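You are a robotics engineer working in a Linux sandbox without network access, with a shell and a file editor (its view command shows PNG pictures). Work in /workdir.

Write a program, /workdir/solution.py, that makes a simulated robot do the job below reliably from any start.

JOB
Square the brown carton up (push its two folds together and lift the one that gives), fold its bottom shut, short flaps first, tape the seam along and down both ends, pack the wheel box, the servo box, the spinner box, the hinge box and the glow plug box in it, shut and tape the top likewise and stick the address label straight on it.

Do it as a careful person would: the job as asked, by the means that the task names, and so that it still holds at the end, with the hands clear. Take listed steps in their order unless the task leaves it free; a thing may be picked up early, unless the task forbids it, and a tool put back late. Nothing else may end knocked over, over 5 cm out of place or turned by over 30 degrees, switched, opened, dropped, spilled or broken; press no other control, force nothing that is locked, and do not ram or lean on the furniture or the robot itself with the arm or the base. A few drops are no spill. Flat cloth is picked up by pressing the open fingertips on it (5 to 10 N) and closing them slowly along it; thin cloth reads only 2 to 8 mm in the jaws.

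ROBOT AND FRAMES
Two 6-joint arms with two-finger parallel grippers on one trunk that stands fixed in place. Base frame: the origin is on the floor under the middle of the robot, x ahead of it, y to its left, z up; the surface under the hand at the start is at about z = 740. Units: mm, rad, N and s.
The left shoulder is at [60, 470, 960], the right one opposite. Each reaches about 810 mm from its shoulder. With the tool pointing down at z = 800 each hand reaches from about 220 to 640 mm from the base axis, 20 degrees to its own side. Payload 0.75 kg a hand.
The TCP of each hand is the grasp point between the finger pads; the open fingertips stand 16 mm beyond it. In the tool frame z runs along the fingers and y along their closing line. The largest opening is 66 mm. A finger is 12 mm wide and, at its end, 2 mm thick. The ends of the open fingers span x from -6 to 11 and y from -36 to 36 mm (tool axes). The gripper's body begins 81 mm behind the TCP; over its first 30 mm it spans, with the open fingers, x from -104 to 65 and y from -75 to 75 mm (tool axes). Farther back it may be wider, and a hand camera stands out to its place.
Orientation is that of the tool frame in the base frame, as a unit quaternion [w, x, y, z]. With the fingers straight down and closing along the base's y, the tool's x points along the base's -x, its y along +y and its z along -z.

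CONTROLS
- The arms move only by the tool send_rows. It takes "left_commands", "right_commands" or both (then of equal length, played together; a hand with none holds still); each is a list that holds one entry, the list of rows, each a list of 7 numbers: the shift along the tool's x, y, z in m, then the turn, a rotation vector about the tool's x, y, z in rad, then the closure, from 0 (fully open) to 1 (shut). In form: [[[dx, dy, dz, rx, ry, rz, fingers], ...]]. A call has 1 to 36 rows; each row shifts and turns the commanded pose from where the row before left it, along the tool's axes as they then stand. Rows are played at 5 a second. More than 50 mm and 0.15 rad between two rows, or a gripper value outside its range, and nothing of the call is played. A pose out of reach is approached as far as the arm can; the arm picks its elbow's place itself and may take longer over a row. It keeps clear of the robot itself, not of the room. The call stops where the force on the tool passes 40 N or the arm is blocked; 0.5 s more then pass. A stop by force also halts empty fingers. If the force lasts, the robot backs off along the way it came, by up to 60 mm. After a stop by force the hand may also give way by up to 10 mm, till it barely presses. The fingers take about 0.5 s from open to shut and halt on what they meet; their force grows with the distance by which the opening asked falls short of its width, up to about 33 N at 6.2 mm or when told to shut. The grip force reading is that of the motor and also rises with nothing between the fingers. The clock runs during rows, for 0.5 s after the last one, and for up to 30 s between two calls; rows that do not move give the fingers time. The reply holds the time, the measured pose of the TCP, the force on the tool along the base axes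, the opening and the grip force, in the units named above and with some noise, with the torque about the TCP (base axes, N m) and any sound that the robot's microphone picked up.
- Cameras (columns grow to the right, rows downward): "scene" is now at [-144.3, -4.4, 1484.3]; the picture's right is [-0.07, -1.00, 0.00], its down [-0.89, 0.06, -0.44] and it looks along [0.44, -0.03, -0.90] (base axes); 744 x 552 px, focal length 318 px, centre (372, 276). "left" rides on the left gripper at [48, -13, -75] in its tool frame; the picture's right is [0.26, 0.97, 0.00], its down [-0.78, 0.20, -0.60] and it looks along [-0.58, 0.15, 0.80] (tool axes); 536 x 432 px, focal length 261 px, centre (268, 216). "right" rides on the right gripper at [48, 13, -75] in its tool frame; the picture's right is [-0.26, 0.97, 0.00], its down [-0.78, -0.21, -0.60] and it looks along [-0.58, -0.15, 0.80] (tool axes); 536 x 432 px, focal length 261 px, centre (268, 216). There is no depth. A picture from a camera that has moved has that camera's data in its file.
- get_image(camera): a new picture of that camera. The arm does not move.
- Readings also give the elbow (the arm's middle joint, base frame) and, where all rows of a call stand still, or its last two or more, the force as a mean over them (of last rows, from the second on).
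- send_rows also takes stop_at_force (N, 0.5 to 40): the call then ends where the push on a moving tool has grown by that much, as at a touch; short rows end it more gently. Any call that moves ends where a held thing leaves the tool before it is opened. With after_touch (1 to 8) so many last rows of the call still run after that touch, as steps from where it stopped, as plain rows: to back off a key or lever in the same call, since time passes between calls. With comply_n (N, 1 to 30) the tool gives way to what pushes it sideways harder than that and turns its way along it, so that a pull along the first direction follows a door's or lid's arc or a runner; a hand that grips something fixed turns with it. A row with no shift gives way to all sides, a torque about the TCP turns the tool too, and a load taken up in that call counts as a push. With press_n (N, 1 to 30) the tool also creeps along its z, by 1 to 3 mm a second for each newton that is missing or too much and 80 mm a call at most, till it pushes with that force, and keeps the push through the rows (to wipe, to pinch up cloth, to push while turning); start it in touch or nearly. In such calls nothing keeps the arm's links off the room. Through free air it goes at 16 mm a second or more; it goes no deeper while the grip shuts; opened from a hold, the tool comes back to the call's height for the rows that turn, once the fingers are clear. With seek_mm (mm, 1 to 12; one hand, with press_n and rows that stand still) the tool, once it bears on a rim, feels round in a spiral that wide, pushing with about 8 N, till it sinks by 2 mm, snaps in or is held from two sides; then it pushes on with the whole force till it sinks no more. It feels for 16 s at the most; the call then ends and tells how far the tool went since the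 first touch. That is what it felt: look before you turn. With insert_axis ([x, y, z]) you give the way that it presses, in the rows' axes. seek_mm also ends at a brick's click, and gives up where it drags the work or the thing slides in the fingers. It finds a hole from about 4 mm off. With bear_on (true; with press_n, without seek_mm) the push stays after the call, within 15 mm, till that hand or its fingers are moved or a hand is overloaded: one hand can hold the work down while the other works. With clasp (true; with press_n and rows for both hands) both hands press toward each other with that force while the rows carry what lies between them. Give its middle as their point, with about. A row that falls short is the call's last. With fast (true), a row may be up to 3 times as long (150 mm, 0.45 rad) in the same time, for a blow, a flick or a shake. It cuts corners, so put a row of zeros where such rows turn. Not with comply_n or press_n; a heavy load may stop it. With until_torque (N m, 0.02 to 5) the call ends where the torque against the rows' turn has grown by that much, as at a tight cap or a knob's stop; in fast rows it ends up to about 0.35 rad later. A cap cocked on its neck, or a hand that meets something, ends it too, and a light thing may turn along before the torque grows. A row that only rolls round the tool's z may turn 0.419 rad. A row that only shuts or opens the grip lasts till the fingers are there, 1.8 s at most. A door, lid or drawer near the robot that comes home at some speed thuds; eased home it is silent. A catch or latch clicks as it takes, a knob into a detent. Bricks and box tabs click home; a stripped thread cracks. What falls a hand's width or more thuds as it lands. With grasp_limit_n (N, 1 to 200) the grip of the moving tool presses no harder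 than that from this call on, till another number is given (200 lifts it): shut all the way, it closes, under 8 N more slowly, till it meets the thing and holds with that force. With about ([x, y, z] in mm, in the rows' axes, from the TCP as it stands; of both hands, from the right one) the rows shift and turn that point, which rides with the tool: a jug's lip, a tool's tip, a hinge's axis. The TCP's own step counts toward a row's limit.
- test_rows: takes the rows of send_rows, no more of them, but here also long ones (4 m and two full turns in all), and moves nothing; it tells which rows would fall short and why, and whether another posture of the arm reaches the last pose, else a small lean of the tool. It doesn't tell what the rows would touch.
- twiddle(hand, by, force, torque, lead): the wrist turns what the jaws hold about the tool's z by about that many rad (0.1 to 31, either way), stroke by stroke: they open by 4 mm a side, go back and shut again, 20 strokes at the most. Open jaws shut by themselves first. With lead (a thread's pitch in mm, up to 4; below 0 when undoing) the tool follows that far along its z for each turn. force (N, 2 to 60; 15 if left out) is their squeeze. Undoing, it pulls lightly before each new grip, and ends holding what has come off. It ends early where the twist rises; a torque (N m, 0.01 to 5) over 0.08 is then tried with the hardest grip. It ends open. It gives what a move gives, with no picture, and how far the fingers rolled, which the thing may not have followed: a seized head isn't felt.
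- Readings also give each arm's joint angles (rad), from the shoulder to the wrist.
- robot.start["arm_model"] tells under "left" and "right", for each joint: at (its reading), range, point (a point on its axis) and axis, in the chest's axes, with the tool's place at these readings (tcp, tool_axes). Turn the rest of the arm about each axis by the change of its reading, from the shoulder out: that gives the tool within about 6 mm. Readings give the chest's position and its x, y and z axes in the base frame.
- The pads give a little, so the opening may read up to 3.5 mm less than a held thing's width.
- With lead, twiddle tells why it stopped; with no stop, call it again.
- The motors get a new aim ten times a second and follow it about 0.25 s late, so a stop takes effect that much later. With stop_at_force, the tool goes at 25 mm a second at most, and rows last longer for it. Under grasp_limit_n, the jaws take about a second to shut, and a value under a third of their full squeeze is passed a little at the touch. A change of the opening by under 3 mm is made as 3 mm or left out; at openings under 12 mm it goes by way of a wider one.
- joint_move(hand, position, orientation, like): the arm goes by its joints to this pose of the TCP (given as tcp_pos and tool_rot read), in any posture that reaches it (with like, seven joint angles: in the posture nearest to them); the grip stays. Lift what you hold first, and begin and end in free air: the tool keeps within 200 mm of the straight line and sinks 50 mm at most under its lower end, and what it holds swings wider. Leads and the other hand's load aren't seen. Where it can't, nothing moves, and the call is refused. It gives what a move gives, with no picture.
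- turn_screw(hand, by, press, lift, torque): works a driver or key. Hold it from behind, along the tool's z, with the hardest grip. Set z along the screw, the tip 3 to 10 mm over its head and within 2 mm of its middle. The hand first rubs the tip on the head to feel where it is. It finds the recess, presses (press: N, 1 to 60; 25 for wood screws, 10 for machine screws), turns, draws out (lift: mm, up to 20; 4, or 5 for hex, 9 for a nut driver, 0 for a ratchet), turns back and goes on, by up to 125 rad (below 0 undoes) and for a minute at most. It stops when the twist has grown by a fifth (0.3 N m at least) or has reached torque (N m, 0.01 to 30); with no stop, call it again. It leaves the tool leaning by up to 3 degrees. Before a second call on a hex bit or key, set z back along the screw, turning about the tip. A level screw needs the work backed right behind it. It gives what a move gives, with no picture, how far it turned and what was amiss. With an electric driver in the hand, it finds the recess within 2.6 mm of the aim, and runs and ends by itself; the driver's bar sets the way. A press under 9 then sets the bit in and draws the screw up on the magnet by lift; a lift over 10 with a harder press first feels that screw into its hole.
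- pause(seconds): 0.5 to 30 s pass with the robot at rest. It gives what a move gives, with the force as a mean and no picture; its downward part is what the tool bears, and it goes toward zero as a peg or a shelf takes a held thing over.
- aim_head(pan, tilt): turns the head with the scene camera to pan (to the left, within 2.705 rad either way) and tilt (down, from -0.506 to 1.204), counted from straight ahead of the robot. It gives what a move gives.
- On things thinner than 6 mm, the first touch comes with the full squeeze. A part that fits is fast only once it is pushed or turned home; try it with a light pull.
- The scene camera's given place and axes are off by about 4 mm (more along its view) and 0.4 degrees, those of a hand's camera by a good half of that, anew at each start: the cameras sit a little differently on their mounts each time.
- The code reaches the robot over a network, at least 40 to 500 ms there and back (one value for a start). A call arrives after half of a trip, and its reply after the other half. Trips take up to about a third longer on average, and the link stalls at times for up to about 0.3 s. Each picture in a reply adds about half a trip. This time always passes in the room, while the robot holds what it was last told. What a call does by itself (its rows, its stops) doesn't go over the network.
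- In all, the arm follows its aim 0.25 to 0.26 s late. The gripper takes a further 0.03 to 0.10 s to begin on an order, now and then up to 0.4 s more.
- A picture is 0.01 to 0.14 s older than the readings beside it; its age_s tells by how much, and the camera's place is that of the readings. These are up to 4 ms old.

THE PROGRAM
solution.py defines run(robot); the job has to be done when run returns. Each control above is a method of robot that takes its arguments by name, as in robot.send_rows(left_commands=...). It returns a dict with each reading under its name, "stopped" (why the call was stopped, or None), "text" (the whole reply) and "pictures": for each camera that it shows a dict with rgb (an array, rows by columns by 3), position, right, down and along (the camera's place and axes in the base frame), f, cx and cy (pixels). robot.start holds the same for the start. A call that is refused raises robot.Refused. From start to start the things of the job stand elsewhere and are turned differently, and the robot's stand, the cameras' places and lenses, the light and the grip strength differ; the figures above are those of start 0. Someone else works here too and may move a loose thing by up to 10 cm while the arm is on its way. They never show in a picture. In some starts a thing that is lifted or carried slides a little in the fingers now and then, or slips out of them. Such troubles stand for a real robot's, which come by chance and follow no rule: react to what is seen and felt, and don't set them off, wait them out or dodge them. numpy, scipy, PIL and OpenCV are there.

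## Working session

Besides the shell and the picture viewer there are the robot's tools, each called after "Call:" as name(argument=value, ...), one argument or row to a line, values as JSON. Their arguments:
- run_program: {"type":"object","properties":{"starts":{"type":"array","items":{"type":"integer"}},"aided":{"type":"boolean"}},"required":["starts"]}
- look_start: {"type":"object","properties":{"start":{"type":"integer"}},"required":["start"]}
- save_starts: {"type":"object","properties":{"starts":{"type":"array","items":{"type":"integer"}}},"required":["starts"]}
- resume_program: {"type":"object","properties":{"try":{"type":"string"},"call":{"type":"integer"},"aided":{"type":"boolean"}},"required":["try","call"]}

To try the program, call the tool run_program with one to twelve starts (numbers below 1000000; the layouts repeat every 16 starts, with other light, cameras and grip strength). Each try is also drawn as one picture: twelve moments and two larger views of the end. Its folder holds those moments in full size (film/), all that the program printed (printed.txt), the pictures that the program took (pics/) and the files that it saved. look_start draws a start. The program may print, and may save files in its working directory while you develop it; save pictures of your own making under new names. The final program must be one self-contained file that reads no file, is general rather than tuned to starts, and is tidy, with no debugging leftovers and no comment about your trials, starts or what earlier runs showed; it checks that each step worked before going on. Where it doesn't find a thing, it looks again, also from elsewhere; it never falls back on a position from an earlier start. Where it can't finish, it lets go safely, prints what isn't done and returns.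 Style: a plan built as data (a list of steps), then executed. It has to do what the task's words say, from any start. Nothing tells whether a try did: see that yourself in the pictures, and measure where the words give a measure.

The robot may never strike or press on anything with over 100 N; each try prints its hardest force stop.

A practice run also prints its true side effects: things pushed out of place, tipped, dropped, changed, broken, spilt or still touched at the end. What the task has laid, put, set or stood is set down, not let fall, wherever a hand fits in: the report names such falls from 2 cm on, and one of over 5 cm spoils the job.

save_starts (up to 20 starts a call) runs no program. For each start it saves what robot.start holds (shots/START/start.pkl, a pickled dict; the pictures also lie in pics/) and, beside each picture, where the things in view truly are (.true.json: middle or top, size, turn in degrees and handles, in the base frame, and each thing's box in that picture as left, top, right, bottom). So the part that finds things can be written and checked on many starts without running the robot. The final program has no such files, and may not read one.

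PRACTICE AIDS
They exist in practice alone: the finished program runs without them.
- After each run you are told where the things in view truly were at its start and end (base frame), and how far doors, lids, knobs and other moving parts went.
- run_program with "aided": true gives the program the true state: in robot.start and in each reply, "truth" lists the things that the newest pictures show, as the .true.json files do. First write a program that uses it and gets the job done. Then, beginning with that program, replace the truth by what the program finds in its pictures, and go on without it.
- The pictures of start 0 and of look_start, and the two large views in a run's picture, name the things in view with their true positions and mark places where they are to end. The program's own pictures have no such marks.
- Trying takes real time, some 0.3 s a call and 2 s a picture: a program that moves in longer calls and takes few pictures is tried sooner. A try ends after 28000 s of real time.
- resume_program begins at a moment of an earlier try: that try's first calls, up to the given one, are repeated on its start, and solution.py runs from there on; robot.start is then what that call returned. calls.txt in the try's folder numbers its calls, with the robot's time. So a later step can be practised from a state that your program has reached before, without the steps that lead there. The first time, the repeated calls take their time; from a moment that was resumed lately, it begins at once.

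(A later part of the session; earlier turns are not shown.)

Call:
run_program(
  starts=[80,83,84,85,86,87,88,89,90,92,94,95],
  aided=true,
)

```text
start 80: the program ran to its end; ended at 668 s after 309 calls; force stops 0; side effects: none; picture: runs/096_start80/film.png
truly, at the start (base frame, mm): brown carton middle [302.0, -146.0, 742.0], turned -88.0 degrees; wheel box middle [402.0, 163.0, 753.0], turned -169.0 degrees; brown carton inside top [258.0, -148.0, 818.0], turned -88.0 degrees; servo box middle [503.0, 120.0, 755.0], turned 91.0 degrees; spinner box middle [289.0, 248.0, 760.0], turned 21.0 degrees; hinge box middle [450.0, 313.0, 750.0], turned 109.0 degrees; glow plug box middle [306.0, 113.0, 751.0], turned -99.0 degrees; address label middle [481.0, -459.0, 815.0], turned -98.0 degrees; carton leaflet middle [577.0, -165.0, 885.0], turned -90.0 degrees; brown carton back top flap middle [396.0, -293.0, 751.0], turned to 0.0 degrees (shut 90.0, open 0.0); brown carton back wall middle [307.0, -296.0, 751.0], turned to 178.0 degrees (shut 90.0, open 0.0); brown carton front top flap middle [391.0, -143.0, 742.0], turned to 0.0 degrees (shut 90.0, open 0.0); brown carton left top flap middle [386.0, -109.0, 748.0], turned to 0.0 degrees (shut 90.0, open 0.0); brown carton left wall middle [301.0, -111.0, 748.0], turned to 2.0 degrees (shut 90.0, open 0.0); brown carton back bottom flap middle [218.0, -299.0, 751.0], turned to 0.0 degrees (shut 90.0, open 0.0); brown carton left bottom flap middle [216.0, -114.0, 748.0], turned to 0.0 degrees (shut 90.0, open 0.0)
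truly, at the end (base frame, mm): spinner box middle [355.0, -51.0, 764.0], turned -133.0 degrees; glow plug box middle [407.0, -98.0, 758.0], turned 50.0 degrees; address label middle [481.0, -459.0, 815.0], turned -98.0 degrees; label feeder middle [507.0, -462.0, 777.0], turned -98.0 degrees; brown carton back top flap middle [313.0, -127.0, 866.0], turned to 52.8 degrees (shut 90.0, open 0.0); brown carton right top flap middle [396.0, -138.0, 837.0], turned to 93.2 degrees (shut 90.0, open 0.0); brown carton back wall middle [293.0, -150.0, 792.0], turned to 92.5 degrees (shut 90.0, open 0.0); brown carton right wall middle [426.0, -162.0, 792.0], turned to 87.5 degrees (shut 90.0, open 0.0); blue tape gun middle [403.0, -650.0, 769.0], turned 11.0 degrees; carton leaflet middle [577.0, -165.0, 885.0], turned -90.0 degrees; brown carton front top flap middle [368.0, -52.0, 866.0], turned to 53.0 degrees (shut 90.0, open 0.0); brown carton right bottom flap middle [396.0, -138.0, 745.0], turned to 89.8 degrees (shut 90.0, open 0.0); brown carton left top flap middle [285.0, -41.0, 839.0], turned to 90.6 degrees (shut 90.0, open 0.0)
truly, parts that move: brown carton back top flap turns from 90 (shut) to 0 (open) degrees: 0 at the start, -44.3 to 90.4 on the way, 52.8 at the end; brown carton back wall turns from 90 (shut) to 0 (open) degrees: 178 at the start, 45 to 178 on the way, 92.5 at the end; brown carton front top flap turns from 90 (shut) to 0 (open) degrees: 0 at the start, -44.1 to 90.3 on the way, 53 at the end; brown carton left top flap turns from 90 (shut) to 0 (open) degrees: 0 at the start, -0.5 to 149.1 on the way, 90.6 at the end; brown carton left wall turns from 90 (shut) to 0 (open) degrees: 2 at the start, 2 to 135 on the way, 87.5 at the end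; brown carton back bottom flap turns from 90 (shut) to 0 (open) degrees: 0 at the start, -1.1 to 90.4 on the way, 90.1 at the end; brown carton left bottom flap turns from 90 (shut) to 0 (open) degrees: 0 at the start, 0 to 153.1 on the way, 89.9 at the end; brown carton front bottom flap turns from 90 (shut) to 0 (open) degrees: 0 at the start, 0 to 90.4 on the way, 90.1 at the end

start 83: the program ran to its end; ended at 837 s after 326 calls; force stops 0; side effects: none; picture: runs/096_start83/film.png
truly, at the start (base frame, mm): brown carton middle [470.0, 40.0, 742.0], turned -90.0 degrees; wheel box middle [616.0, 362.0, 753.0], turned 79.0 degrees; brown carton inside top [425.0, 40.0, 818.0], turned -90.0 degrees; servo box middle [493.0, 215.0, 755.0], turned 139.0 degrees; spinner box middle [625.0, 265.0, 760.0], turned 112.0 degrees; hinge box middle [492.0, 381.0, 750.0], turned 158.0 degrees; glow plug box middle [406.0, 411.0, 751.0], turned 104.0 degrees; address label middle [605.0, -325.0, 815.0], turned -90.0 degrees; brown carton back bottom flap middle [381.0, -110.0, 751.0], turned to 0.0 degrees (shut 90.0, open 0.0); brown carton back wall middle [470.0, -110.0, 751.0], turned to 178.0 degrees (shut 90.0, open 0.0); brown carton front bottom flap middle [381.0, 40.0, 742.0], turned to 0.0 degrees (shut 90.0, open 0.0); brown carton left bottom flap middle [385.0, 75.0, 748.0], turned to 0.0 degrees (shut 90.0, open 0.0); brown carton left wall middle [470.0, 75.0, 748.0], turned to 2.0 degrees (shut 90.0, open 0.0); brown carton back top flap middle [559.0, -110.0, 751.0], turned to 0.0 degrees (shut 90.0, open 0.0); brown carton front top flap middle [559.0, 40.0, 742.0], turned to 0.0 degrees (shut 90.0, open 0.0); carton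 leaflet middle [677.0, -15.0, 885.0], turned -90.0 degrees
truly, at the end (base frame, mm): brown carton middle [426.0, -25.0, 792.0], turned -35.0 degrees; address label middle [363.0, -117.0, 845.0], turned 56.0 degrees; blue tape gun middle [507.0, -475.0, 769.0], turned 4.0 degrees; brown carton back top flap middle [363.0, -122.0, 843.0], turned to 90.2 degrees (shut 90.0, open 0.0); brown carton back wall middle [341.0, -153.0, 792.0], turned to 91.7 degrees (shut 90.0, open 0.0); brown carton right top flap middle [443.0, -132.0, 838.0], turned to 92.0 degrees (shut 90.0, open 0.0); brown carton right wall middle [475.0, -153.0, 792.0], turned to 88.3 degrees (shut 90.0, open 0.0); brown carton front top flap middle [404.0, -56.0, 843.0], turned to 90.3 degrees (shut 90.0, open 0.0); label feeder middle [631.0, -325.0, 777.0], turned -90.0 degrees; brown carton left top flap middle [323.0, -46.0, 839.0], turned to 90.5 degrees (shut 90.0, open 0.0)
truly, parts that move: brown carton back bottom flap turns from 90 (shut) to 0 (open) degrees: 0 at the start, -5.2 to 90.5 on the way, 90 at the end; brown carton back wall turns from 90 (shut) to 0 (open) degrees: 178 at the start, 45 to 178 on the way, 91.7 at the end; brown carton front bottom flap turns from 90 (shut) to 0 (open) degrees: 0 at the start, 0 to 90.5 on the way, 90 at the end; brown carton left bottom flap turns from 90 (shut) to 0 (open) degrees: 0 at the start, 0 to 155.6 on the way, 89.9 at the end; brown carton left wall turns from 90 (shut) to 0 (open) degrees: 2 at the start, 2 to 135 on the way, 88.3 at the end; brown carton back top flap turns from 90 (shut) to 0 (open) degrees: 0 at the start, -45.2 to 90.4 on the way, 90.2 at the end; brown carton front top flap turns from 90 (shut) to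 0 (open) degrees: 0 at the start, -39.5 to 90.4 on the way, 90.3 at the end; brown carton left top flap turns from 90 (shut) to 0 (open) degrees: 0 at the start, -0.3 to 149.1 on the way, 90.5 at the end

start 84: the program ran to its end; ended at 630 s after 300 calls; force stops 0; side effects: sc carton left is still touched; picture: runs/096_start84/film.png
truly, at the start (base frame, mm): brown carton middle [433.0, -78.0, 742.0], turned -78.0 degrees; wheel box middle [517.0, 237.0, 753.0], turned -26.0 degrees; brown carton inside top [389.0, -87.0, 818.0], turned -78.0 degrees; servo box middle [351.0, 334.0, 755.0], turned -36.0 degrees; spinner box middle [432.0, 138.0, 760.0], turned -70.0 degrees; hinge box middle [639.0, 247.0, 750.0], turned 92.0 degrees; glow plug box middle [549.0, 136.0, 751.0], turned 101.0 degrees; address label middle [528.0, -418.0, 815.0], turned -77.0 degrees; brown carton left bottom flap middle [342.0, -61.0, 748.0], turned to 0.0 degrees (shut 90.0, open 0.0); brown carton front bottom flap middle [346.0, -96.0, 742.0], turned to 0.0 degrees (shut 90.0, open 0.0); brown carton left wall middle [426.0, -43.0, 748.0], turned to 2.0 degrees (shut 90.0, open 0.0); brown carton back bottom flap middle [376.0, -243.0, 751.0], turned to 0.0 degrees (shut 90.0, open 0.0); brown carton left top flap middle [509.0, -26.0, 748.0], turned to 0.0 degrees (shut 90.0, open 0.0); brown carton back wall middle [463.0, -225.0, 751.0], turned to 178.0 degrees (shut 90.0, open 0.0); brown carton front top flap middle [520.0, -60.0, 742.0], turned to 0.0 degrees (shut 90.0, open 0.0); brown carton back top flap middle [550.0, -207.0, 751.0], turned to 0.0 degrees (shut 90.0, open 0.0)
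truly, at the end (base frame, mm): wheel box middle [514.0, 216.0, 753.0], turned -27.0 degrees; brown carton inside top [267.0, 9.0, 909.0], turned 1.0 degrees; servo box middle [351.0, 334.0, 755.0], turned -36.0 degrees; spinner box middle [362.0, 240.0, 760.0], turned -62.0 degrees; hinge box middle [639.0, 247.0, 750.0], turned 92.0 degrees; glow plug box middle [559.0, 329.0, 751.0], turned 117.0 degrees; address label middle [528.0, -418.0, 815.0], turned -77.0 degrees; label feeder middle [553.0, -412.0, 777.0], turned -77.0 degrees; brown carton back bottom flap middle [267.0, 48.0, 916.0], turned to 89.8 degrees (shut 90.0, open 0.0); brown carton front bottom flap middle [265.0, -30.0, 915.0], turned to 89.8 degrees (shut 90.0, open 0.0); brown carton right bottom flap middle [338.0, 11.0, 934.0], turned to 92.7 degrees (shut 90.0, open 0.0)
truly, parts that move: brown carton left bottom flap turns from 90 (shut) to 0 (open) degrees: 0 at the start, 0 to 155.4 on the way, 92.9 at the end; brown carton front bottom flap turns from 90 (shut) to 0 (open) degrees: 0 at the start, -1.3 to 90.5 on the way, 89.8 at the end; brown carton left wall turns from 90 (shut) to 0 (open) degrees: 2 at the start, 2 to 135 on the way, 89 at the end; brown carton back bottom flap turns from 90 (shut) to 0 (open) degrees: 0 at the start, -2.5 to 90.6 on the way, 89.8 at the end; brown carton left top flap turns from 90 (shut) to 0 (open) degrees: 0 at the start, 0 to 0 on the way, -0 at the end; brown carton back wall turns from 90 (shut) to 0 (open) degrees: 178 at the start, 45 to 178 on the way, 91 at the end; brown carton front top flap turns from 90 (shut) to 0 (open) degrees: 0 at the start, -0.6 to 1.8 on the way, -0.6 at the end; brown carton back top flap turns from 90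 (shut) to 0 (open) degrees: 0 at the start, 0 to 5.5 on the way, 1.3 at the end

start 85: the program ran to its end; ended at 493 s after 194 calls; force stops 2, the hardest at 45 N; side effects: none; picture: runs/096_start85/film.png
truly, at the start (base frame, mm): brown carton middle [363.0, -101.0, 742.0], turned -84.0 degrees; wheel box middle [461.0, 102.0, 753.0], turned -90.0 degrees; brown carton inside top [318.0, -105.0, 818.0], turned -84.0 degrees; servo box middle [334.0, 187.0, 755.0], turned 63.0 degrees; spinner box middle [586.0, 213.0, 760.0], turned 110.0 degrees; hinge box middle [451.0, 233.0, 750.0], turned 142.0 degrees; glow plug box middle [338.0, 284.0, 751.0], turned 50.0 degrees; address label middle [497.0, -424.0, 815.0], turned -90.0 degrees; brown carton front bottom flap middle [274.0, -110.0, 742.0], turned to 0.0 degrees (shut 90.0, open 0.0); brown carton left bottom flap middle [275.0, -75.0, 748.0], turned to 0.0 degrees (shut 90.0, open 0.0); brown carton left wall middle [359.0, -66.0, 748.0], turned to 2.0 degrees (shut 90.0, open 0.0); brown carton back wall middle [378.0, -250.0, 751.0], turned to 178.0 degrees (shut 90.0, open 0.0); brown carton back bottom flap middle [290.0, -259.0, 751.0], turned to 0.0 degrees (shut 90.0, open 0.0); brown carton left top flap middle [444.0, -57.0, 748.0], turned to 0.0 degrees (shut 90.0, open 0.0); brown carton front top flap middle [451.0, -91.0, 742.0], turned to 0.0 degrees (shut 90.0, open 0.0); brown carton back top flap middle [467.0, -240.0, 751.0], turned to 0.0 degrees (shut 90.0, open 0.0)
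truly, at the end (base frame, mm): brown carton middle [214.0, -203.0, 861.0], turned -82.0 degrees; wheel box middle [509.0, 334.0, 753.0], turned -64.0 degrees; brown carton inside top [289.0, -193.0, 909.0], turned -82.0 degrees; servo box middle [293.0, 371.0, 755.0], turned 84.0 degrees; spinner box middle [586.0, 213.0, 760.0], turned 110.0 degrees; hinge box middle [451.0, 233.0, 750.0], turned 142.0 degrees; glow plug box middle [338.0, 284.0, 751.0], turned 50.0 degrees; address label middle [497.0, -424.0, 815.0], turned -90.0 degrees; brown carton right bottom flap middle [299.0, -267.0, 910.0], turned to 91.8 degrees (shut 90.0, open 0.0); brown carton right wall middle [306.0, -304.0, 865.0], turned to 89.4 degrees (shut 90.0, open 0.0); brown carton back bottom flap middle [353.0, -185.0, 954.0], turned to 16.5 degrees (shut 90.0, open 0.0); brown carton front bottom flap middle [238.0, -200.0, 940.0], turned to 45.0 degrees (shut 90.0, open 0.0); brown carton back wall middle [367.0, -184.0, 867.0], turned to 90.6 degrees (shut 90.0, open 0.0); brown carton right top flap middle [309.0, -305.0, 780.0], turned to -0.4 degrees (shut 90.0, open 0.0); brown carton left bottom flap middle [279.0, -121.0, 910.0], turned to 91.4 degrees (shut 90.0, open 0.0); label feeder middle [523.0, -424.0, 777.0], turned -90.0 degrees
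truly, parts that move: brown carton front bottom flap turns from 90 (shut) to 0 (open) degrees: 0 at the start, -1.4 to 78 on the way, 45 at the end; brown carton left bottom flap turns from 90 (shut) to 0 (open) degrees: 0 at the start, 0 to 154 on the way, 91.4 at the end; brown carton left wall turns from 90 (shut) to 0 (open) degrees: 2 at the start, 2 to 135 on the way, 90.3 at the end; brown carton back wall turns from 90 (shut) to 0 (open) degrees: 178 at the start, 45 to 178 on the way, 90.6 at the end; brown carton back bottom flap turns from 90 (shut) to 0 (open) degrees: 0 at the start, -6.7 to 34.8 on the way, 16.5 at the end; brown carton left top flap turns from 90 (shut) to 0 (open) degrees: 0 at the start, -3.2 to 0 on the way, -3.2 at the end; brown carton front top flap turns from 90 (shut) to 0 (open) degrees: 0 at the start, -1.2 to 1.2 on the way, -1.2 at the end; brown carton back top flap turns from 90 (shut) to 0 (open) degrees: 0 at the start, -1.5 to 0.7 on the way, 0.7 at the end

start 86: the program ran to its end; ended at 816 s after 366 calls; force stops 0; side effects: none; picture: runs/096_start86/film.png
truly, at the start (base frame, mm): wheel box middle [417.0, 308.0, 753.0], turned -128.0 degrees; brown carton inside top [364.0, -142.0, 818.0], turned -71.0 degrees; servo box middle [466.0, 155.0, 755.0], turned -146.0 degrees; spinner box middle [543.0, 48.0, 760.0], turned -139.0 degrees; hinge box middle [659.0, 113.0, 750.0], turned 92.0 degrees; glow plug box middle [432.0, 55.0, 751.0], turned 72.0 degrees; address label middle [646.0, -467.0, 815.0], turned -93.0 degrees; brown carton front bottom flap middle [322.0, -157.0, 742.0], turned to 0.0 degrees (shut 90.0, open 0.0); brown carton back bottom flap middle [372.0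, -298.0, 751.0], turned to 0.0 degrees (shut 90.0, open 0.0); brown carton left bottom flap middle [314.0, -123.0, 748.0], turned to 0.0 degrees (shut 90.0, open 0.0); brown carton back wall middle [456.0, -269.0, 751.0], turned to 178.0 degrees (shut 90.0, open 0.0); brown carton left wall middle [394.0, -95.0, 748.0], turned to 2.0 degrees (shut 90.0, open 0.0); brown carton front top flap middle [490.0, -98.0, 742.0], turned to 0.0 degrees (shut 90.0, open 0.0); brown carton left top flap middle [475.0, -66.0, 748.0], turned to 0.0 degrees (shut 90.0, open 0.0); brown carton back top flap middle [539.0, -240.0, 751.0], turned to 0.0 degrees (shut 90.0, open 0.0); carton leaflet middle [677.0, -165.0, 885.0], turned -90.0 degrees
truly, at the end (base frame, mm): brown carton middle [420.0, -28.0, 792.0], turned -37.0 degrees; address label middle [355.0, -117.0, 845.0], turned 54.0 degrees; brown carton back top flap middle [354.0, -123.0, 843.0], turned to 90.2 degrees (shut 90.0, open 0.0); brown carton right top flap middle [434.0, -136.0, 838.0], turned to 91.4 degrees (shut 90.0, open 0.0); brown carton back wall middle [331.0, -154.0, 792.0], turned to 91.9 degrees (shut 90.0, open 0.0); brown carton right wall middle [465.0, -158.0, 792.0], turned to 88.1 degrees (shut 90.0, open 0.0); brown carton front top flap middle [397.0, -59.0, 843.0], turned to 90.3 degrees (shut 90.0, open 0.0); brown carton left top flap middle [317.0, -46.0, 839.0], turned to 90.6 degrees (shut 90.0, open 0.0)
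truly, parts that move: brown carton front bottom flap turns from 90 (shut) to 0 (open) degrees: 0 at the start, -0.4 to 90.4 on the way, 90 at the end; brown carton back bottom flap turns from 90 (shut) to 0 (open) degrees: 0 at the start, -5.6 to 90.4 on the way, 90 at the end; brown carton left bottom flap turns from 90 (shut) to 0 (open) degrees: 0 at the start, 0 to 152.4 on the way, 89.9 at the end; brown carton back wall turns from 90 (shut) to 0 (open) degrees: 178 at the start, 45 to 178 on the way, 91.9 at the end; brown carton left wall turns from 90 (shut) to 0 (open) degrees: 2 at the start, 2 to 135 on the way, 88.1 at the end; brown carton front top flap turns from 90 (shut) to 0 (open) degrees: 0 at the start, -38.9 to 90.3 on the way, 90.3 at the end; brown carton left top flap turns from 90 (shut) to 0 (open) degrees: 0 at the start, -0.4 to 149.2 on the way, 90.6 at the end; brown carton back top flap turns from 90 (shut) to 0 (open) degrees: 0 at the start, -44.1 to 90.4 on the way, 90.2 at the end

start 87: the program ran to its end; ended at 703 s after 311 calls; force stops 0; side effects: none; picture: runs/096_start87/film.png
truly, at the start (base frame, mm): brown carton middle [420.0, 40.0, 742.0], turned -90.0 degrees; wheel box middle [530.0, 240.0, 753.0], turned 9.0 degrees; brown carton inside top [375.0, 40.0, 818.0], turned -90.0 degrees; servo box middle [312.0, 287.0, 755.0], turned -175.0 degrees; spinner box middle [565.0, 348.0, 760.0], turned -172.0 degrees; hinge box middle [464.0, 398.0, 750.0], turned -10.0 degrees; glow plug box middle [349.0, 394.0, 751.0], turned -131.0 degrees; address label middle [555.0, -325.0, 815.0], turned -90.0 degrees; brown carton back bottom flap middle [331.0, -110.0, 751.0], turned to 0.0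 degrees (shut 90.0, open 0.0); brown carton front bottom flap middle [331.0, 40.0, 742.0], turned to 0.0 degrees (shut 90.0, open 0.0); brown carton left bottom flap middle [335.0, 75.0, 748.0], turned to 0.0 degrees (shut 90.0, open 0.0); brown carton back wall middle [420.0, -110.0, 751.0], turned to 178.0 degrees (shut 90.0, open 0.0); brown carton left wall middle [420.0, 75.0, 748.0], turned to 2.0 degrees (shut 90.0, open 0.0); brown carton back top flap middle [509.0, -110.0, 751.0], turned to 0.0 degrees (shut 90.0, open 0.0); brown carton front top flap middle [509.0, 40.0, 742.0], turned to 0.0 degrees (shut 90.0, open 0.0); brown carton left top flap middle [505.0, 75.0, 748.0], turned to 0.0 degrees (shut 90.0, open 0.0)
truly, at the end (base frame, mm): brown carton middle [421.0, -23.0, 792.0], turned -37.0 degrees; address label middle [357.0, -110.0, 845.0], turned 54.0 degrees; blue tape gun middle [464.0, -474.0, 769.0], turned 7.0 degrees; brown carton back top flap middle [355.0, -118.0, 843.0], turned to 90.2 degrees (shut 90.0, open 0.0); brown carton right top flap middle [435.0, -131.0, 838.0], turned to 92.2 degrees (shut 90.0, open 0.0); brown carton back wall middle [332.0, -148.0, 792.0], turned to 92.0 degrees (shut 90.0, open 0.0); label feeder middle [581.0, -325.0, 777.0], turned -90.0 degrees; brown carton right wall middle [466.0, -153.0, 792.0], turned to 88.0 degrees (shut 90.0, open 0.0); brown carton front top flap middle [398.0, -53.0, 843.0], turned to 90.3 degrees (shut 90.0, open 0.0); brown carton left top flap middle [319.0, -40.0, 839.0], turned to 90.5 degrees (shut 90.0, open 0.0)
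truly, parts that move: brown carton back bottom flap turns from 90 (shut) to 0 (open) degrees: 0 at the start, -4.7 to 90.4 on the way, 90 at the end; brown carton front bottom flap turns from 90 (shut) to 0 (open) degrees: 0 at the start, -1.4 to 90.4 on the way, 90 at the end; brown carton left bottom flap turns from 90 (shut) to 0 (open) degrees: 0 at the start, 0 to 150.3 on the way, 89.9 at the end; brown carton back wall turns from 90 (shut) to 0 (open) degrees: 178 at the start, 45 to 178 on the way, 92 at the end; brown carton left wall turns from 90 (shut) to 0 (open) degrees: 2 at the start, 2 to 135 on the way, 88 at the end; brown carton back top flap turns from 90 (shut) to 0 (open) degrees: 0 at the start, -44.7 to 90.4 on the way, 90.2 at the end; brown carton front top flap turns from 90 (shut) to 0 (open) degrees: 0 at the start, -40.6 to 90.4 on the way, 90.3 at the end; brown carton left top flap turns from 90 (shut) to 0 (open) degrees: 0 at the start, -0.2 to 149.2 on the way, 90.5 at the end

start 88: the program ran to its end; ended at 821 s after 359 calls; force stops 2, the hardest at 40 N; side effects: none; picture: runs/096_start88/film.png
truly, at the start (base frame, mm): brown carton middle [355.0, 26.0, 742.0], turned -74.0 degrees; wheel box middle [488.0, 238.0, 753.0], turned -33.0 degrees; brown carton inside top [312.0, 13.0, 818.0], turned -74.0 degrees; servo box middle [343.0, 236.0, 755.0], turned 139.0 degrees; spinner box middle [595.0, 265.0, 760.0], turned 92.0 degrees; hinge box middle [504.0, 377.0, 750.0], turned 44.0 degrees; glow plug box middle [312.0, 368.0, 751.0], turned 53.0 degrees; address label middle [477.0, -310.0, 815.0], turned -92.0 degrees; brown carton back bottom flap middle [311.0, -143.0, 751.0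], turned to 0.0 degrees (shut 90.0, open 0.0); brown carton front bottom flap middle [269.0, 1.0, 742.0], turned to 0.0 degrees (shut 90.0, open 0.0); brown carton left bottom flap middle [263.0, 36.0, 748.0], turned to 0.0 degrees (shut 90.0, open 0.0); brown carton back wall middle [397.0, -118.0, 751.0], turned to 178.0 degrees (shut 90.0, open 0.0); brown carton left wall middle [345.0, 59.0, 748.0], turned to 2.0 degrees (shut 90.0, open 0.0); brown carton left top flap middle [426.0, 83.0, 748.0], turned to 0.0 degrees (shut 90.0, open 0.0); brown carton back top flap middle [482.0, -93.0, 751.0], turned to 0.0 degrees (shut 90.0, open 0.0); brown carton front top flap middle [440.0, 51.0, 742.0], turned to 0.0 degrees (shut 90.0, open 0.0)
truly, at the end (base frame, mm): brown carton middle [425.0, -36.0, 792.0], turned -38.0 degrees; address label middle [359.0, -124.0, 845.0], turned 52.0 degrees; label feeder middle [503.0, -310.0, 777.0], turned -92.0 degrees; brown carton back top flap middle [355.0, -128.0, 843.0], turned to 90.3 degrees (shut 90.0, open 0.0); blue tape gun middle [511.0, -508.0, 769.0], turned 5.0 degrees; brown carton right top flap middle [436.0, -143.0, 838.0], turned to 92.4 degrees (shut 90.0, open 0.0); brown carton back wall middle [332.0, -159.0, 792.0], turned to 90.7 degrees (shut 90.0, open 0.0); brown carton right wall middle [467.0, -166.0, 792.0], turned to 89.3 degrees (shut 90.0, open 0.0); brown carton front top flap middle [401.0, -66.0, 843.0], turned to 90.4 degrees (shut 90.0, open 0.0); brown carton left top flap middle [320.0, -52.0, 838.0], turned to 91.1 degrees (shut 90.0, open 0.0)
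truly, parts that move: brown carton back bottom flap turns from 90 (shut) to 0 (open) degrees: 0 at the start, -7.2 to 90.5 on the way, 90.1 at the end; brown carton front bottom flap turns from 90 (shut) to 0 (open) degrees: 0 at the start, -1.1 to 90.5 on the way, 90.1 at the end; brown carton left bottom flap turns from 90 (shut) to 0 (open) degrees: 0 at the start, 0 to 154.2 on the way, 90 at the end; brown carton back wall turns from 90 (shut) to 0 (open) degrees: 178 at the start, 45 to 178 on the way, 90.7 at the end; brown carton left wall turns from 90 (shut) to 0 (open) degrees: 2 at the start, 2 to 135 on the way, 89.3 at the end; brown carton left top flap turns from 90 (shut) to 0 (open) degrees: 0 at the start, -0.6 to 149.1 on the way, 91.1 at the end; brown carton back top flap turns from 90 (shut) to 0 (open) degrees: 0 at the start, -44.2 to 90.5 on the way, 90.3 at the end; brown carton front top flap turns from 90 (shut) to 0 (open) degrees: 0 at the start, -44.3 to 90.4 on the way, 90.4 at the end

start 89: the program ran to its end; ended at 736 s after 330 calls; force stops 0; side effects: none; picture: runs/096_start89/film.png
truly, at the start (base frame, mm): wheel box middle [358.0, 232.0, 753.0], turned -45.0 degrees; brown carton inside top [331.0, 45.0, 818.0], turned -91.0 degrees; servo box middle [308.0, 387.0, 755.0], turned 1.0 degrees; spinner box middle [460.0, 314.0, 760.0], turned 55.0 degrees; hinge box middle [395.0, 455.0, 750.0], turned 179.0 degrees; glow plug box middle [613.0, 401.0, 751.0], turned 18.0 degrees; address label middle [553.0, -310.0, 815.0], turned -89.0 degrees; brown carton left wall middle [377.0, 79.0, 748.0], turned to 2.0 degrees (shut 90.0, open 0.0); brown carton back wall middle [373.0, -106.0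, 751.0], turned to 178.0 degrees (shut 90.0, open 0.0); brown carton front bottom flap middle [287.0, 46.0, 742.0], turned to 0.0 degrees (shut 90.0, open 0.0); brown carton left bottom flap middle [292.0, 81.0, 748.0], turned to 0.0 degrees (shut 90.0, open 0.0); brown carton back bottom flap middle [284.0, -104.0, 751.0], turned to 0.0 degrees (shut 90.0, open 0.0); brown carton front top flap middle [465.0, 42.0, 742.0], turned to 0.0 degrees (shut 90.0, open 0.0); brown carton left top flap middle [461.0, 77.0, 748.0], turned to 0.0 degrees (shut 90.0, open 0.0); brown carton back top flap middle [461.0, -108.0, 751.0], turned to 0.0 degrees (shut 90.0, open 0.0); carton leaflet middle [627.0, -15.0, 885.0], turned -90.0 degrees
truly, at the end (base frame, mm): brown carton middle [432.0, -41.0, 792.0], turned -39.0 degrees; address label middle [365.0, -128.0, 845.0], turned 51.0 degrees; blue tape gun middle [475.0, -516.0, 769.0], turned 15.0 degrees; brown carton back top flap middle [360.0, -132.0, 843.0], turned to 90.3 degrees (shut 90.0, open 0.0); brown carton right top flap middle [441.0, -149.0, 837.0], turned to 93.4 degrees (shut 90.0, open 0.0); brown carton back wall middle [336.0, -162.0, 792.0], turned to 91.0 degrees (shut 90.0, open 0.0); brown carton right wall middle [470.0, -173.0, 792.0], turned to 89.0 degrees (shut 90.0, open 0.0); label feeder middle [579.0, -310.0, 777.0], turned -89.0 degrees; brown carton front top flap middle [408.0, -71.0, 843.0], turned to 90.4 degrees (shut 90.0, open 0.0); brown carton left top flap middle [327.0, -54.0, 839.0], turned to 90.8 degrees (shut 90.0, open 0.0)
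truly, parts that move: brown carton left wall turns from 90 (shut) to 0 (open) degrees: 2 at the start, 2 to 135 on the way, 89 at the end; brown carton back wall turns from 90 (shut) to 0 (open) degrees: 178 at the start, 45 to 178 on the way, 91 at the end; brown carton front bottom flap turns from 90 (shut) to 0 (open) degrees: 0 at the start, -1.4 to 90.4 on the way, 90.1 at the end; brown carton left bottom flap turns from 90 (shut) to 0 (open) degrees: 0 at the start, 0 to 153.9 on the way, 90 at the end; brown carton back bottom flap turns from 90 (shut) to 0 (open) degrees: 0 at the start, -6.1 to 90.4 on the way, 90.1 at the end; brown carton front top flap turns from 90 (shut) to 0 (open) degrees: 0 at the start, -44.4 to 90.4 on the way, 90.4 at the end; brown carton left top flap turns from 90 (shut) to 0 (open) degrees: 0 at the start, -1.2 to 146.3 on the way, 90.8 at the end; brown carton back top flap turns from 90 (shut) to 0 (open) degrees: 0 at the start, -43.9 to 90.5 on the way, 90.3 at the end

start 90: the program ran to its end; ended at 287 s after 139 calls; force stops 0; side effects: none; picture: runs/096_start90/film.png
truly, at the start (base frame, mm): brown carton middle [516.0, -38.0, 742.0], turned -87.0 degrees; wheel box middle [396.0, 140.0, 753.0], turned 118.0 degrees; brown carton inside top [472.0, -41.0, 818.0], turned -87.0 degrees; servo box middle [444.0, 253.0, 755.0], turned -134.0 degrees; spinner box middle [536.0, 239.0, 760.0], turned 52.0 degrees; hinge box middle [637.0, 283.0, 750.0], turned 144.0 degrees; glow plug box middle [529.0, 126.0, 751.0], turned 36.0 degrees; address label middle [607.0, -408.0, 815.0], turned -101.0 degrees; brown carton front bottom flap middle [427.0, -44.0, 742.0], turned to 0.0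 degrees (shut 90.0, open 0.0); brown carton left bottom flap middle [429.0, -8.0, 748.0], turned to 0.0 degrees (shut 90.0, open 0.0); brown carton back bottom flap middle [436.0, -193.0, 751.0], turned to 0.0 degrees (shut 90.0, open 0.0); brown carton left wall middle [514.0, -3.0, 748.0], turned to 2.0 degrees (shut 90.0, open 0.0); brown carton back wall middle [525.0, -188.0, 751.0], turned to 178.0 degrees (shut 90.0, open 0.0); brown carton left top flap middle [599.0, 2.0, 748.0], turned to 0.0 degrees (shut 90.0, open 0.0); brown carton front top flap middle [605.0, -33.0, 742.0], turned to 0.0 degrees (shut 90.0, open 0.0); brown carton back top flap middle [614.0, -183.0, 751.0], turned to 0.0 degrees (shut 90.0, open 0.0)
truly, at the end (base frame, mm): brown carton middle [516.0, -76.0, 742.0], turned -87.0 degrees; wheel box middle [389.0, 349.0, 753.0], turned 142.0 degrees; brown carton inside top [471.0, -78.0, 818.0], turned -87.0 degrees; servo box middle [456.0, 414.0, 755.0], turned -113.0 degrees; spinner box middle [447.0, 272.0, 760.0], turned 55.0 degrees; hinge box middle [637.0, 283.0, 750.0], turned 144.0 degrees; glow plug box middle [523.0, 348.0, 751.0], turned 59.0 degrees; address label middle [607.0, -408.0, 815.0], turned -101.0 degrees; brown carton right bottom flap middle [437.0, -193.0, 818.0], turned to 0.4 degrees (shut 90.0, open 0.0); brown carton back bottom flap middle [427.0, -84.0, 895.0], turned to 0.1 degrees (shut 90.0, open 0.0); brown carton right wall middle [521.0, -189.0, 819.0], turned to 88.5 degrees (shut 90.0, open 0.0); brown carton back wall middle [516.0, -79.0, 895.0], turned to 91.5 degrees (shut 90.0, open 0.0); blue tape gun middle [567.0, -560.0, 769.0], turned -2.0 degrees; label feeder middle [633.0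, -413.0, 777.0], turned -101.0 degrees
truly, parts that move: brown carton front bottom flap turns from 90 (shut) to 0 (open) degrees: 0 at the start, 0 to 0.9 on the way, 0.9 at the end; brown carton left bottom flap turns from 90 (shut) to 0 (open) degrees: 0 at the start, -0.3 to 0 on the way, -0.3 at the end; brown carton back bottom flap turns from 90 (shut) to 0 (open) degrees: 0 at the start, -9.7 to 1 on the way, 0.1 at the end; brown carton left wall turns from 90 (shut) to 0 (open) degrees: 2 at the start, 2 to 135 on the way, 88.5 at the end; brown carton back wall turns from 90 (shut) to 0 (open) degrees: 178 at the start, 45 to 178 on the way, 91.5 at the end; brown carton left top flap turns from 90 (shut) to 0 (open) degrees: 0 at the start, -0.7 to 0 on the way, -0.5 at the end; brown carton front top flap turns from 90 (shut) to 0 (open) degrees: 0 at the start, 0 to 0.5 on the way, 0.5 at the end; brown carton back top flap turns from 90 (shut) to 0 (open) degrees: 0 at the start, 0 to 0.3 on the way, 0.3 at the end

start 92: the program ran to its end; ended at 298 s after 135 calls; force stops 0; side effects: sc carton left is still touched; picture: runs/096_start92/film.png
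truly, at the start (base frame, mm): brown carton middle [473.0, 3.0, 742.0], turned -93.0 degrees; wheel box middle [507.0, 196.0, 753.0], turned -72.0 degrees; brown carton inside top [428.0, 6.0, 818.0], turned -93.0 degrees; servo box middle [511.0, 380.0, 755.0], turned 103.0 degrees; spinner box middle [401.0, 241.0, 760.0], turned -102.0 degrees; hinge box middle [705.0, 275.0, 750.0], turned -126.0 degrees; glow plug box middle [503.0, 286.0, 751.0], turned -10.0 degrees; address label middle [671.0, -351.0, 815.0], turned -91.0 degrees; brown carton back bottom flap middle [375.0, -141.0, 751.0], turned to 0.0 degrees (shut 90.0, open 0.0); brown carton back wall middle [463.0, -147.0, 751.0], turned to 178.0 degrees (shut 90.0, open 0.0); brown carton left bottom flap middle [390.0, 43.0, 748.0], turned to 0.0 degrees (shut 90.0, open 0.0); brown carton front bottom flap middle [384.0, 8.0, 742.0], turned to 0.0 degrees (shut 90.0, open 0.0); brown carton left wall middle [475.0, 38.0, 748.0], turned to 2.0 degrees (shut 90.0, open 0.0); brown carton back top flap middle [552.0, -152.0, 751.0], turned to 0.0 degrees (shut 90.0, open 0.0); brown carton left top flap middle [559.0, 33.0, 748.0], turned to 0.0 degrees (shut 90.0, open 0.0); brown carton front top flap middle [561.0, -2.0, 742.0], turned to 0.0 degrees (shut 90.0, open 0.0)
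truly, at the end (base frame, mm): brown carton middle [325.0, -415.0, 866.0], turned 22.0 degrees; wheel box middle [410.0, 360.0, 753.0], turned -59.0 degrees; brown carton inside top [284.0, -343.0, 898.0], turned 22.0 degrees; servo box middle [511.0, 380.0, 755.0], turned 103.0 degrees; spinner box middle [451.0, 464.0, 760.0], turned -68.0 degrees; hinge box middle [705.0, 275.0, 750.0], turned -126.0 degrees; glow plug box middle [503.0, 286.0, 751.0], turned -10.0 degrees; address label middle [671.0, -351.0, 815.0], turned -91.0 degrees; brown carton front bottom flap middle [288.0, -399.0, 942.0], turned to 27.5 degrees (shut 90.0, open 0.0); brown carton right bottom flap middle [350.0, -315.0, 924.0], turned to 93.0 degrees (shut 90.0, open 0.0); brown carton back bottom flap middle [249.0, -271.0, 931.0], turned to 3.0 degrees (shut 90.0, open 0.0); brown carton right wall middle [400.0, -303.0, 896.0], turned to 87.4 degrees (shut 90.0, open 0.0); brown carton left bottom flap middle [222.0, -369.0, 874.0], turned to 92.4 degrees (shut 90.0, open 0.0); brown carton back wall middle [281.0, -269.0, 849.0], turned to 92.6 degrees (shut 90.0, open 0.0); brown carton left wall middle [205.0, -381.0, 819.0], turned to 87.4 degrees (shut 90.0, open 0.0); brown carton front top flap middle [357.0, -415.0, 783.0], turned to 0.7 degrees (shut 90.0, open 0.0)
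truly, parts that move: brown carton back bottom flap turns from 90 (shut) to 0 (open) degrees: 0 at the start, -6.4 to 4.1 on the way, 3 at the end; brown carton back wall turns from 90 (shut) to 0 (open) degrees: 178 at the start, 45 to 178 on the way, 92.6 at the end; brown carton left bottom flap turns from 90 (shut) to 0 (open) degrees: 0 at the start, 0 to 156.4 on the way, 92.4 at the end; brown carton front bottom flap turns from 90 (shut) to 0 (open) degrees: 0 at the start, 0 to 46.5 on the way, 27.5 at the end; brown carton left wall turns from 90 (shut) to 0 (open) degrees: 2 at the start, 2 to 135 on the way, 87.4 at the end; brown carton back top flap turns from 90 (shut) to 0 (open) degrees: 0 at the start, -1 to 2.6 on the way, 0.3 at the end; brown carton left top flap turns from 90 (shut) to 0 (open) degrees: 0 at the start, 0 to 0 on the way, 0 at the end; brown carton front top flap turns from 90 (shut) to 0 (open) degrees: 0 at the start, -0.9 to 3.1 on the way, 0.7 at the end

start 94: the program ran to its end; ended at 190 s after 94 calls; force stops 0; side effects: none; picture: runs/096_start94/film.png
truly, at the start (base frame, mm): brown carton middle [450.0, 114.0, 742.0], turned -76.0 degrees; wheel box middle [656.0, 260.0, 753.0], turned -4.0 degrees; brown carton inside top [406.0, 103.0, 818.0], turned -76.0 degrees; servo box middle [417.0, 490.0, 755.0], turned -84.0 degrees; spinner box middle [635.0, 359.0, 760.0], turned -164.0 degrees; hinge box middle [527.0, 392.0, 750.0], turned 118.0 degrees; glow plug box middle [485.0, 292.0, 751.0], turned -8.0 degrees; address label middle [654.0, -303.0, 815.0], turned -93.0 degrees; brown carton left wall middle [441.0, 148.0, 748.0], turned to 2.0 degrees (shut 90.0, open 0.0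); brown carton back bottom flap middle [400.0, -54.0, 751.0], turned to 0.0 degrees (shut 90.0, open 0.0); brown carton left bottom flap middle [359.0, 127.0, 748.0], turned to 0.0 degrees (shut 90.0, open 0.0); brown carton left top flap middle [523.0, 168.0, 748.0], turned to 0.0 degrees (shut 90.0, open 0.0); brown carton front bottom flap middle [363.0, 92.0, 742.0], turned to 0.0 degrees (shut 90.0, open 0.0); brown carton front top flap middle [536.0, 135.0, 742.0], turned to 0.0 degrees (shut 90.0, open 0.0); brown carton back wall middle [486.0, -32.0, 751.0], turned to 178.0 degrees (shut 90.0, open 0.0); brown carton back top flap middle [572.0, -10.0, 751.0], turned to 0.0 degrees (shut 90.0, open 0.0)
truly, at the end (base frame, mm): brown carton middle [416.0, -119.0, 866.0], turned -45.0 degrees; wheel box middle [656.0, 260.0, 753.0], turned -4.0 degrees; brown carton inside top [470.0, -65.0, 911.0], turned -45.0 degrees; servo box middle [417.0, 490.0, 755.0], turned -84.0 degrees; spinner box middle [635.0, 359.0, 760.0], turned -164.0 degrees; hinge box middle [527.0, 392.0, 750.0], turned 118.0 degrees; glow plug box middle [485.0, 292.0, 751.0], turned -8.0 degrees; address label middle [654.0, -303.0, 815.0], turned -93.0 degrees; brown carton front bottom flap middle [416.0, -119.0, 955.0], turned to 0.2 degrees (shut 90.0, open 0.0); brown carton right bottom flap middle [559.0, -158.0, 951.0], turned to 0.3 degrees (shut 90.0, open 0.0); blue tape gun middle [560.0, -464.0, 769.0], turned 3.0 degrees; brown carton right wall middle [560.0, -158.0, 866.0], turned to 76.4 degrees (shut 90.0, open 0.0); brown carton front top flap middle [416.0, -118.0, 778.0], turned to 1.2 degrees (shut 90.0, open 0.0); brown carton left bottom flap middle [403.0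, 1.0, 951.0], turned to 0.2 degrees (shut 90.0, open 0.0)
truly, parts that move: brown carton left wall turns from 90 (shut) to 0 (open) degrees: 2 at the start, 2 to 135 on the way, 85.2 at the end; brown carton back bottom flap turns from 90 (shut) to 0 (open) degrees: 0 at the start, -6.6 to 9 on the way, 1.6 at the end; brown carton left bottom flap turns from 90 (shut) to 0 (open) degrees: 0 at the start, 0 to 0.2 on the way, 0.2 at the end; brown carton left top flap turns from 90 (shut) to 0 (open) degrees: 0 at the start, 0 to 0.2 on the way, 0.2 at the end; brown carton front bottom flap turns from 90 (shut) to 0 (open) degrees: 0 at the start, 0 to 0.2 on the way, 0.2 at the end; brown carton front top flap turns from 90 (shut) to 0 (open) degrees: 0 at the start, 0 to 1.2 on the way, 1.2 at the end; brown carton back wall turns from 90 (shut) to 0 (open) degrees: 178 at the start, 45 to 178 on the way, 94.8 at the end; brown carton back top flap turns from 90 (shut) to 0 (open) degrees: 0 at the start, -1 to 0 on the way, -1 at the end

start 95: the program ran to its end; ended at 785 s after 313 calls; force stops 0; side effects: none; picture: runs/096_start95/film.png
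truly, at the start (base frame, mm): brown carton middle [470.0, 90.0, 742.0], turned -90.0 degrees; wheel box middle [593.0, 424.0, 753.0], turned 84.0 degrees; brown carton inside top [425.0, 90.0, 818.0], turned -90.0 degrees; servo box middle [423.0, 299.0, 755.0], turned -132.0 degrees; spinner box middle [333.0, 334.0, 760.0], turned -58.0 degrees; hinge box middle [342.0, 470.0, 750.0], turned 83.0 degrees; glow plug box middle [435.0, 464.0, 751.0], turned 82.0 degrees; address label middle [605.0, -275.0, 815.0], turned -90.0 degrees; brown carton back bottom flap middle [381.0, -60.0, 751.0], turned to 0.0 degrees (shut 90.0, open 0.0); brown carton front bottom flap middle [381.0, 90.0, 742.0], turned to 0.0 degrees (shut 90.0, open 0.0); brown carton left bottom flap middle [385.0, 125.0, 748.0], turned to 0.0 degrees (shut 90.0, open 0.0); brown carton back wall middle [470.0, -60.0, 751.0], turned to 178.0 degrees (shut 90.0, open 0.0); brown carton left wall middle [470.0, 125.0, 748.0], turned to 2.0 degrees (shut 90.0, open 0.0); brown carton back top flap middle [559.0, -60.0, 751.0], turned to 0.0 degrees (shut 90.0, open 0.0); brown carton front top flap middle [559.0, 90.0, 742.0], turned to 0.0 degrees (shut 90.0, open 0.0); brown carton left top flap middle [555.0, 125.0, 748.0], turned to 0.0 degrees (shut 90.0, open 0.0)
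truly, at the end (base frame, mm): brown carton middle [421.0, -35.0, 792.0], turned -37.0 degrees; glow plug box middle [441.0, -105.0, 758.0], turned -129.0 degrees; address label middle [605.0, -275.0, 815.0], turned -90.0 degrees; blue tape gun middle [363.0, -563.0, 781.0], turned -6.0 degrees; brown carton back top flap middle [347.0, -133.0, 866.0], turned to 52.4 degrees (shut 90.0, open 0.0); brown carton right top flap middle [433.0, -141.0, 837.0], turned to 92.8 degrees (shut 90.0, open 0.0); brown carton back wall middle [328.0, -157.0, 792.0], turned to 90.4 degrees (shut 90.0, open 0.0); brown carton right wall middle [463.0, -164.0, 792.0], turned to 89.6 degrees (shut 90.0, open 0.0); brown carton front top flap middle [402.0, -59.0, 866.0], turned to 53.4 degrees (shut 90.0, open 0.0); brown carton left top flap middle [316.0, -51.0, 839.0], turned to 90.6 degrees (shut 90.0, open 0.0)
truly, parts that move: brown carton back bottom flap turns from 90 (shut) to 0 (open) degrees: 0 at the start, -4.3 to 90.5 on the way, 90.1 at the end; brown carton front bottom flap turns from 90 (shut) to 0 (open) degrees: 0 at the start, 0 to 90.5 on the way, 90.1 at the end; brown carton left bottom flap turns from 90 (shut) to 0 (open) degrees: 0 at the start, 0 to 155.1 on the way, 89.9 at the end; brown carton back wall turns from 90 (shut) to 0 (open) degrees: 178 at the start, 45 to 178 on the way, 90.4 at the end; brown carton left wall turns from 90 (shut) to 0 (open) degrees: 2 at the start, 2 to 135 on the way, 89.6 at the end; brown carton back top flap turns from 90 (shut) to 0 (open) degrees: 0 at the start, -45 to 90.6 on the way, 52.4 at the end; brown carton front top flap turns from 90 (shut) to 0 (open) degrees: 0 at the start, -43.3 to 90.5 on the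 way, 53.4 at the end; brown carton left top flap turns from 90 (shut) to 0 (open) degrees: 0 at the start, -0.3 to 149.1 on the way, 90.6 at the end
```

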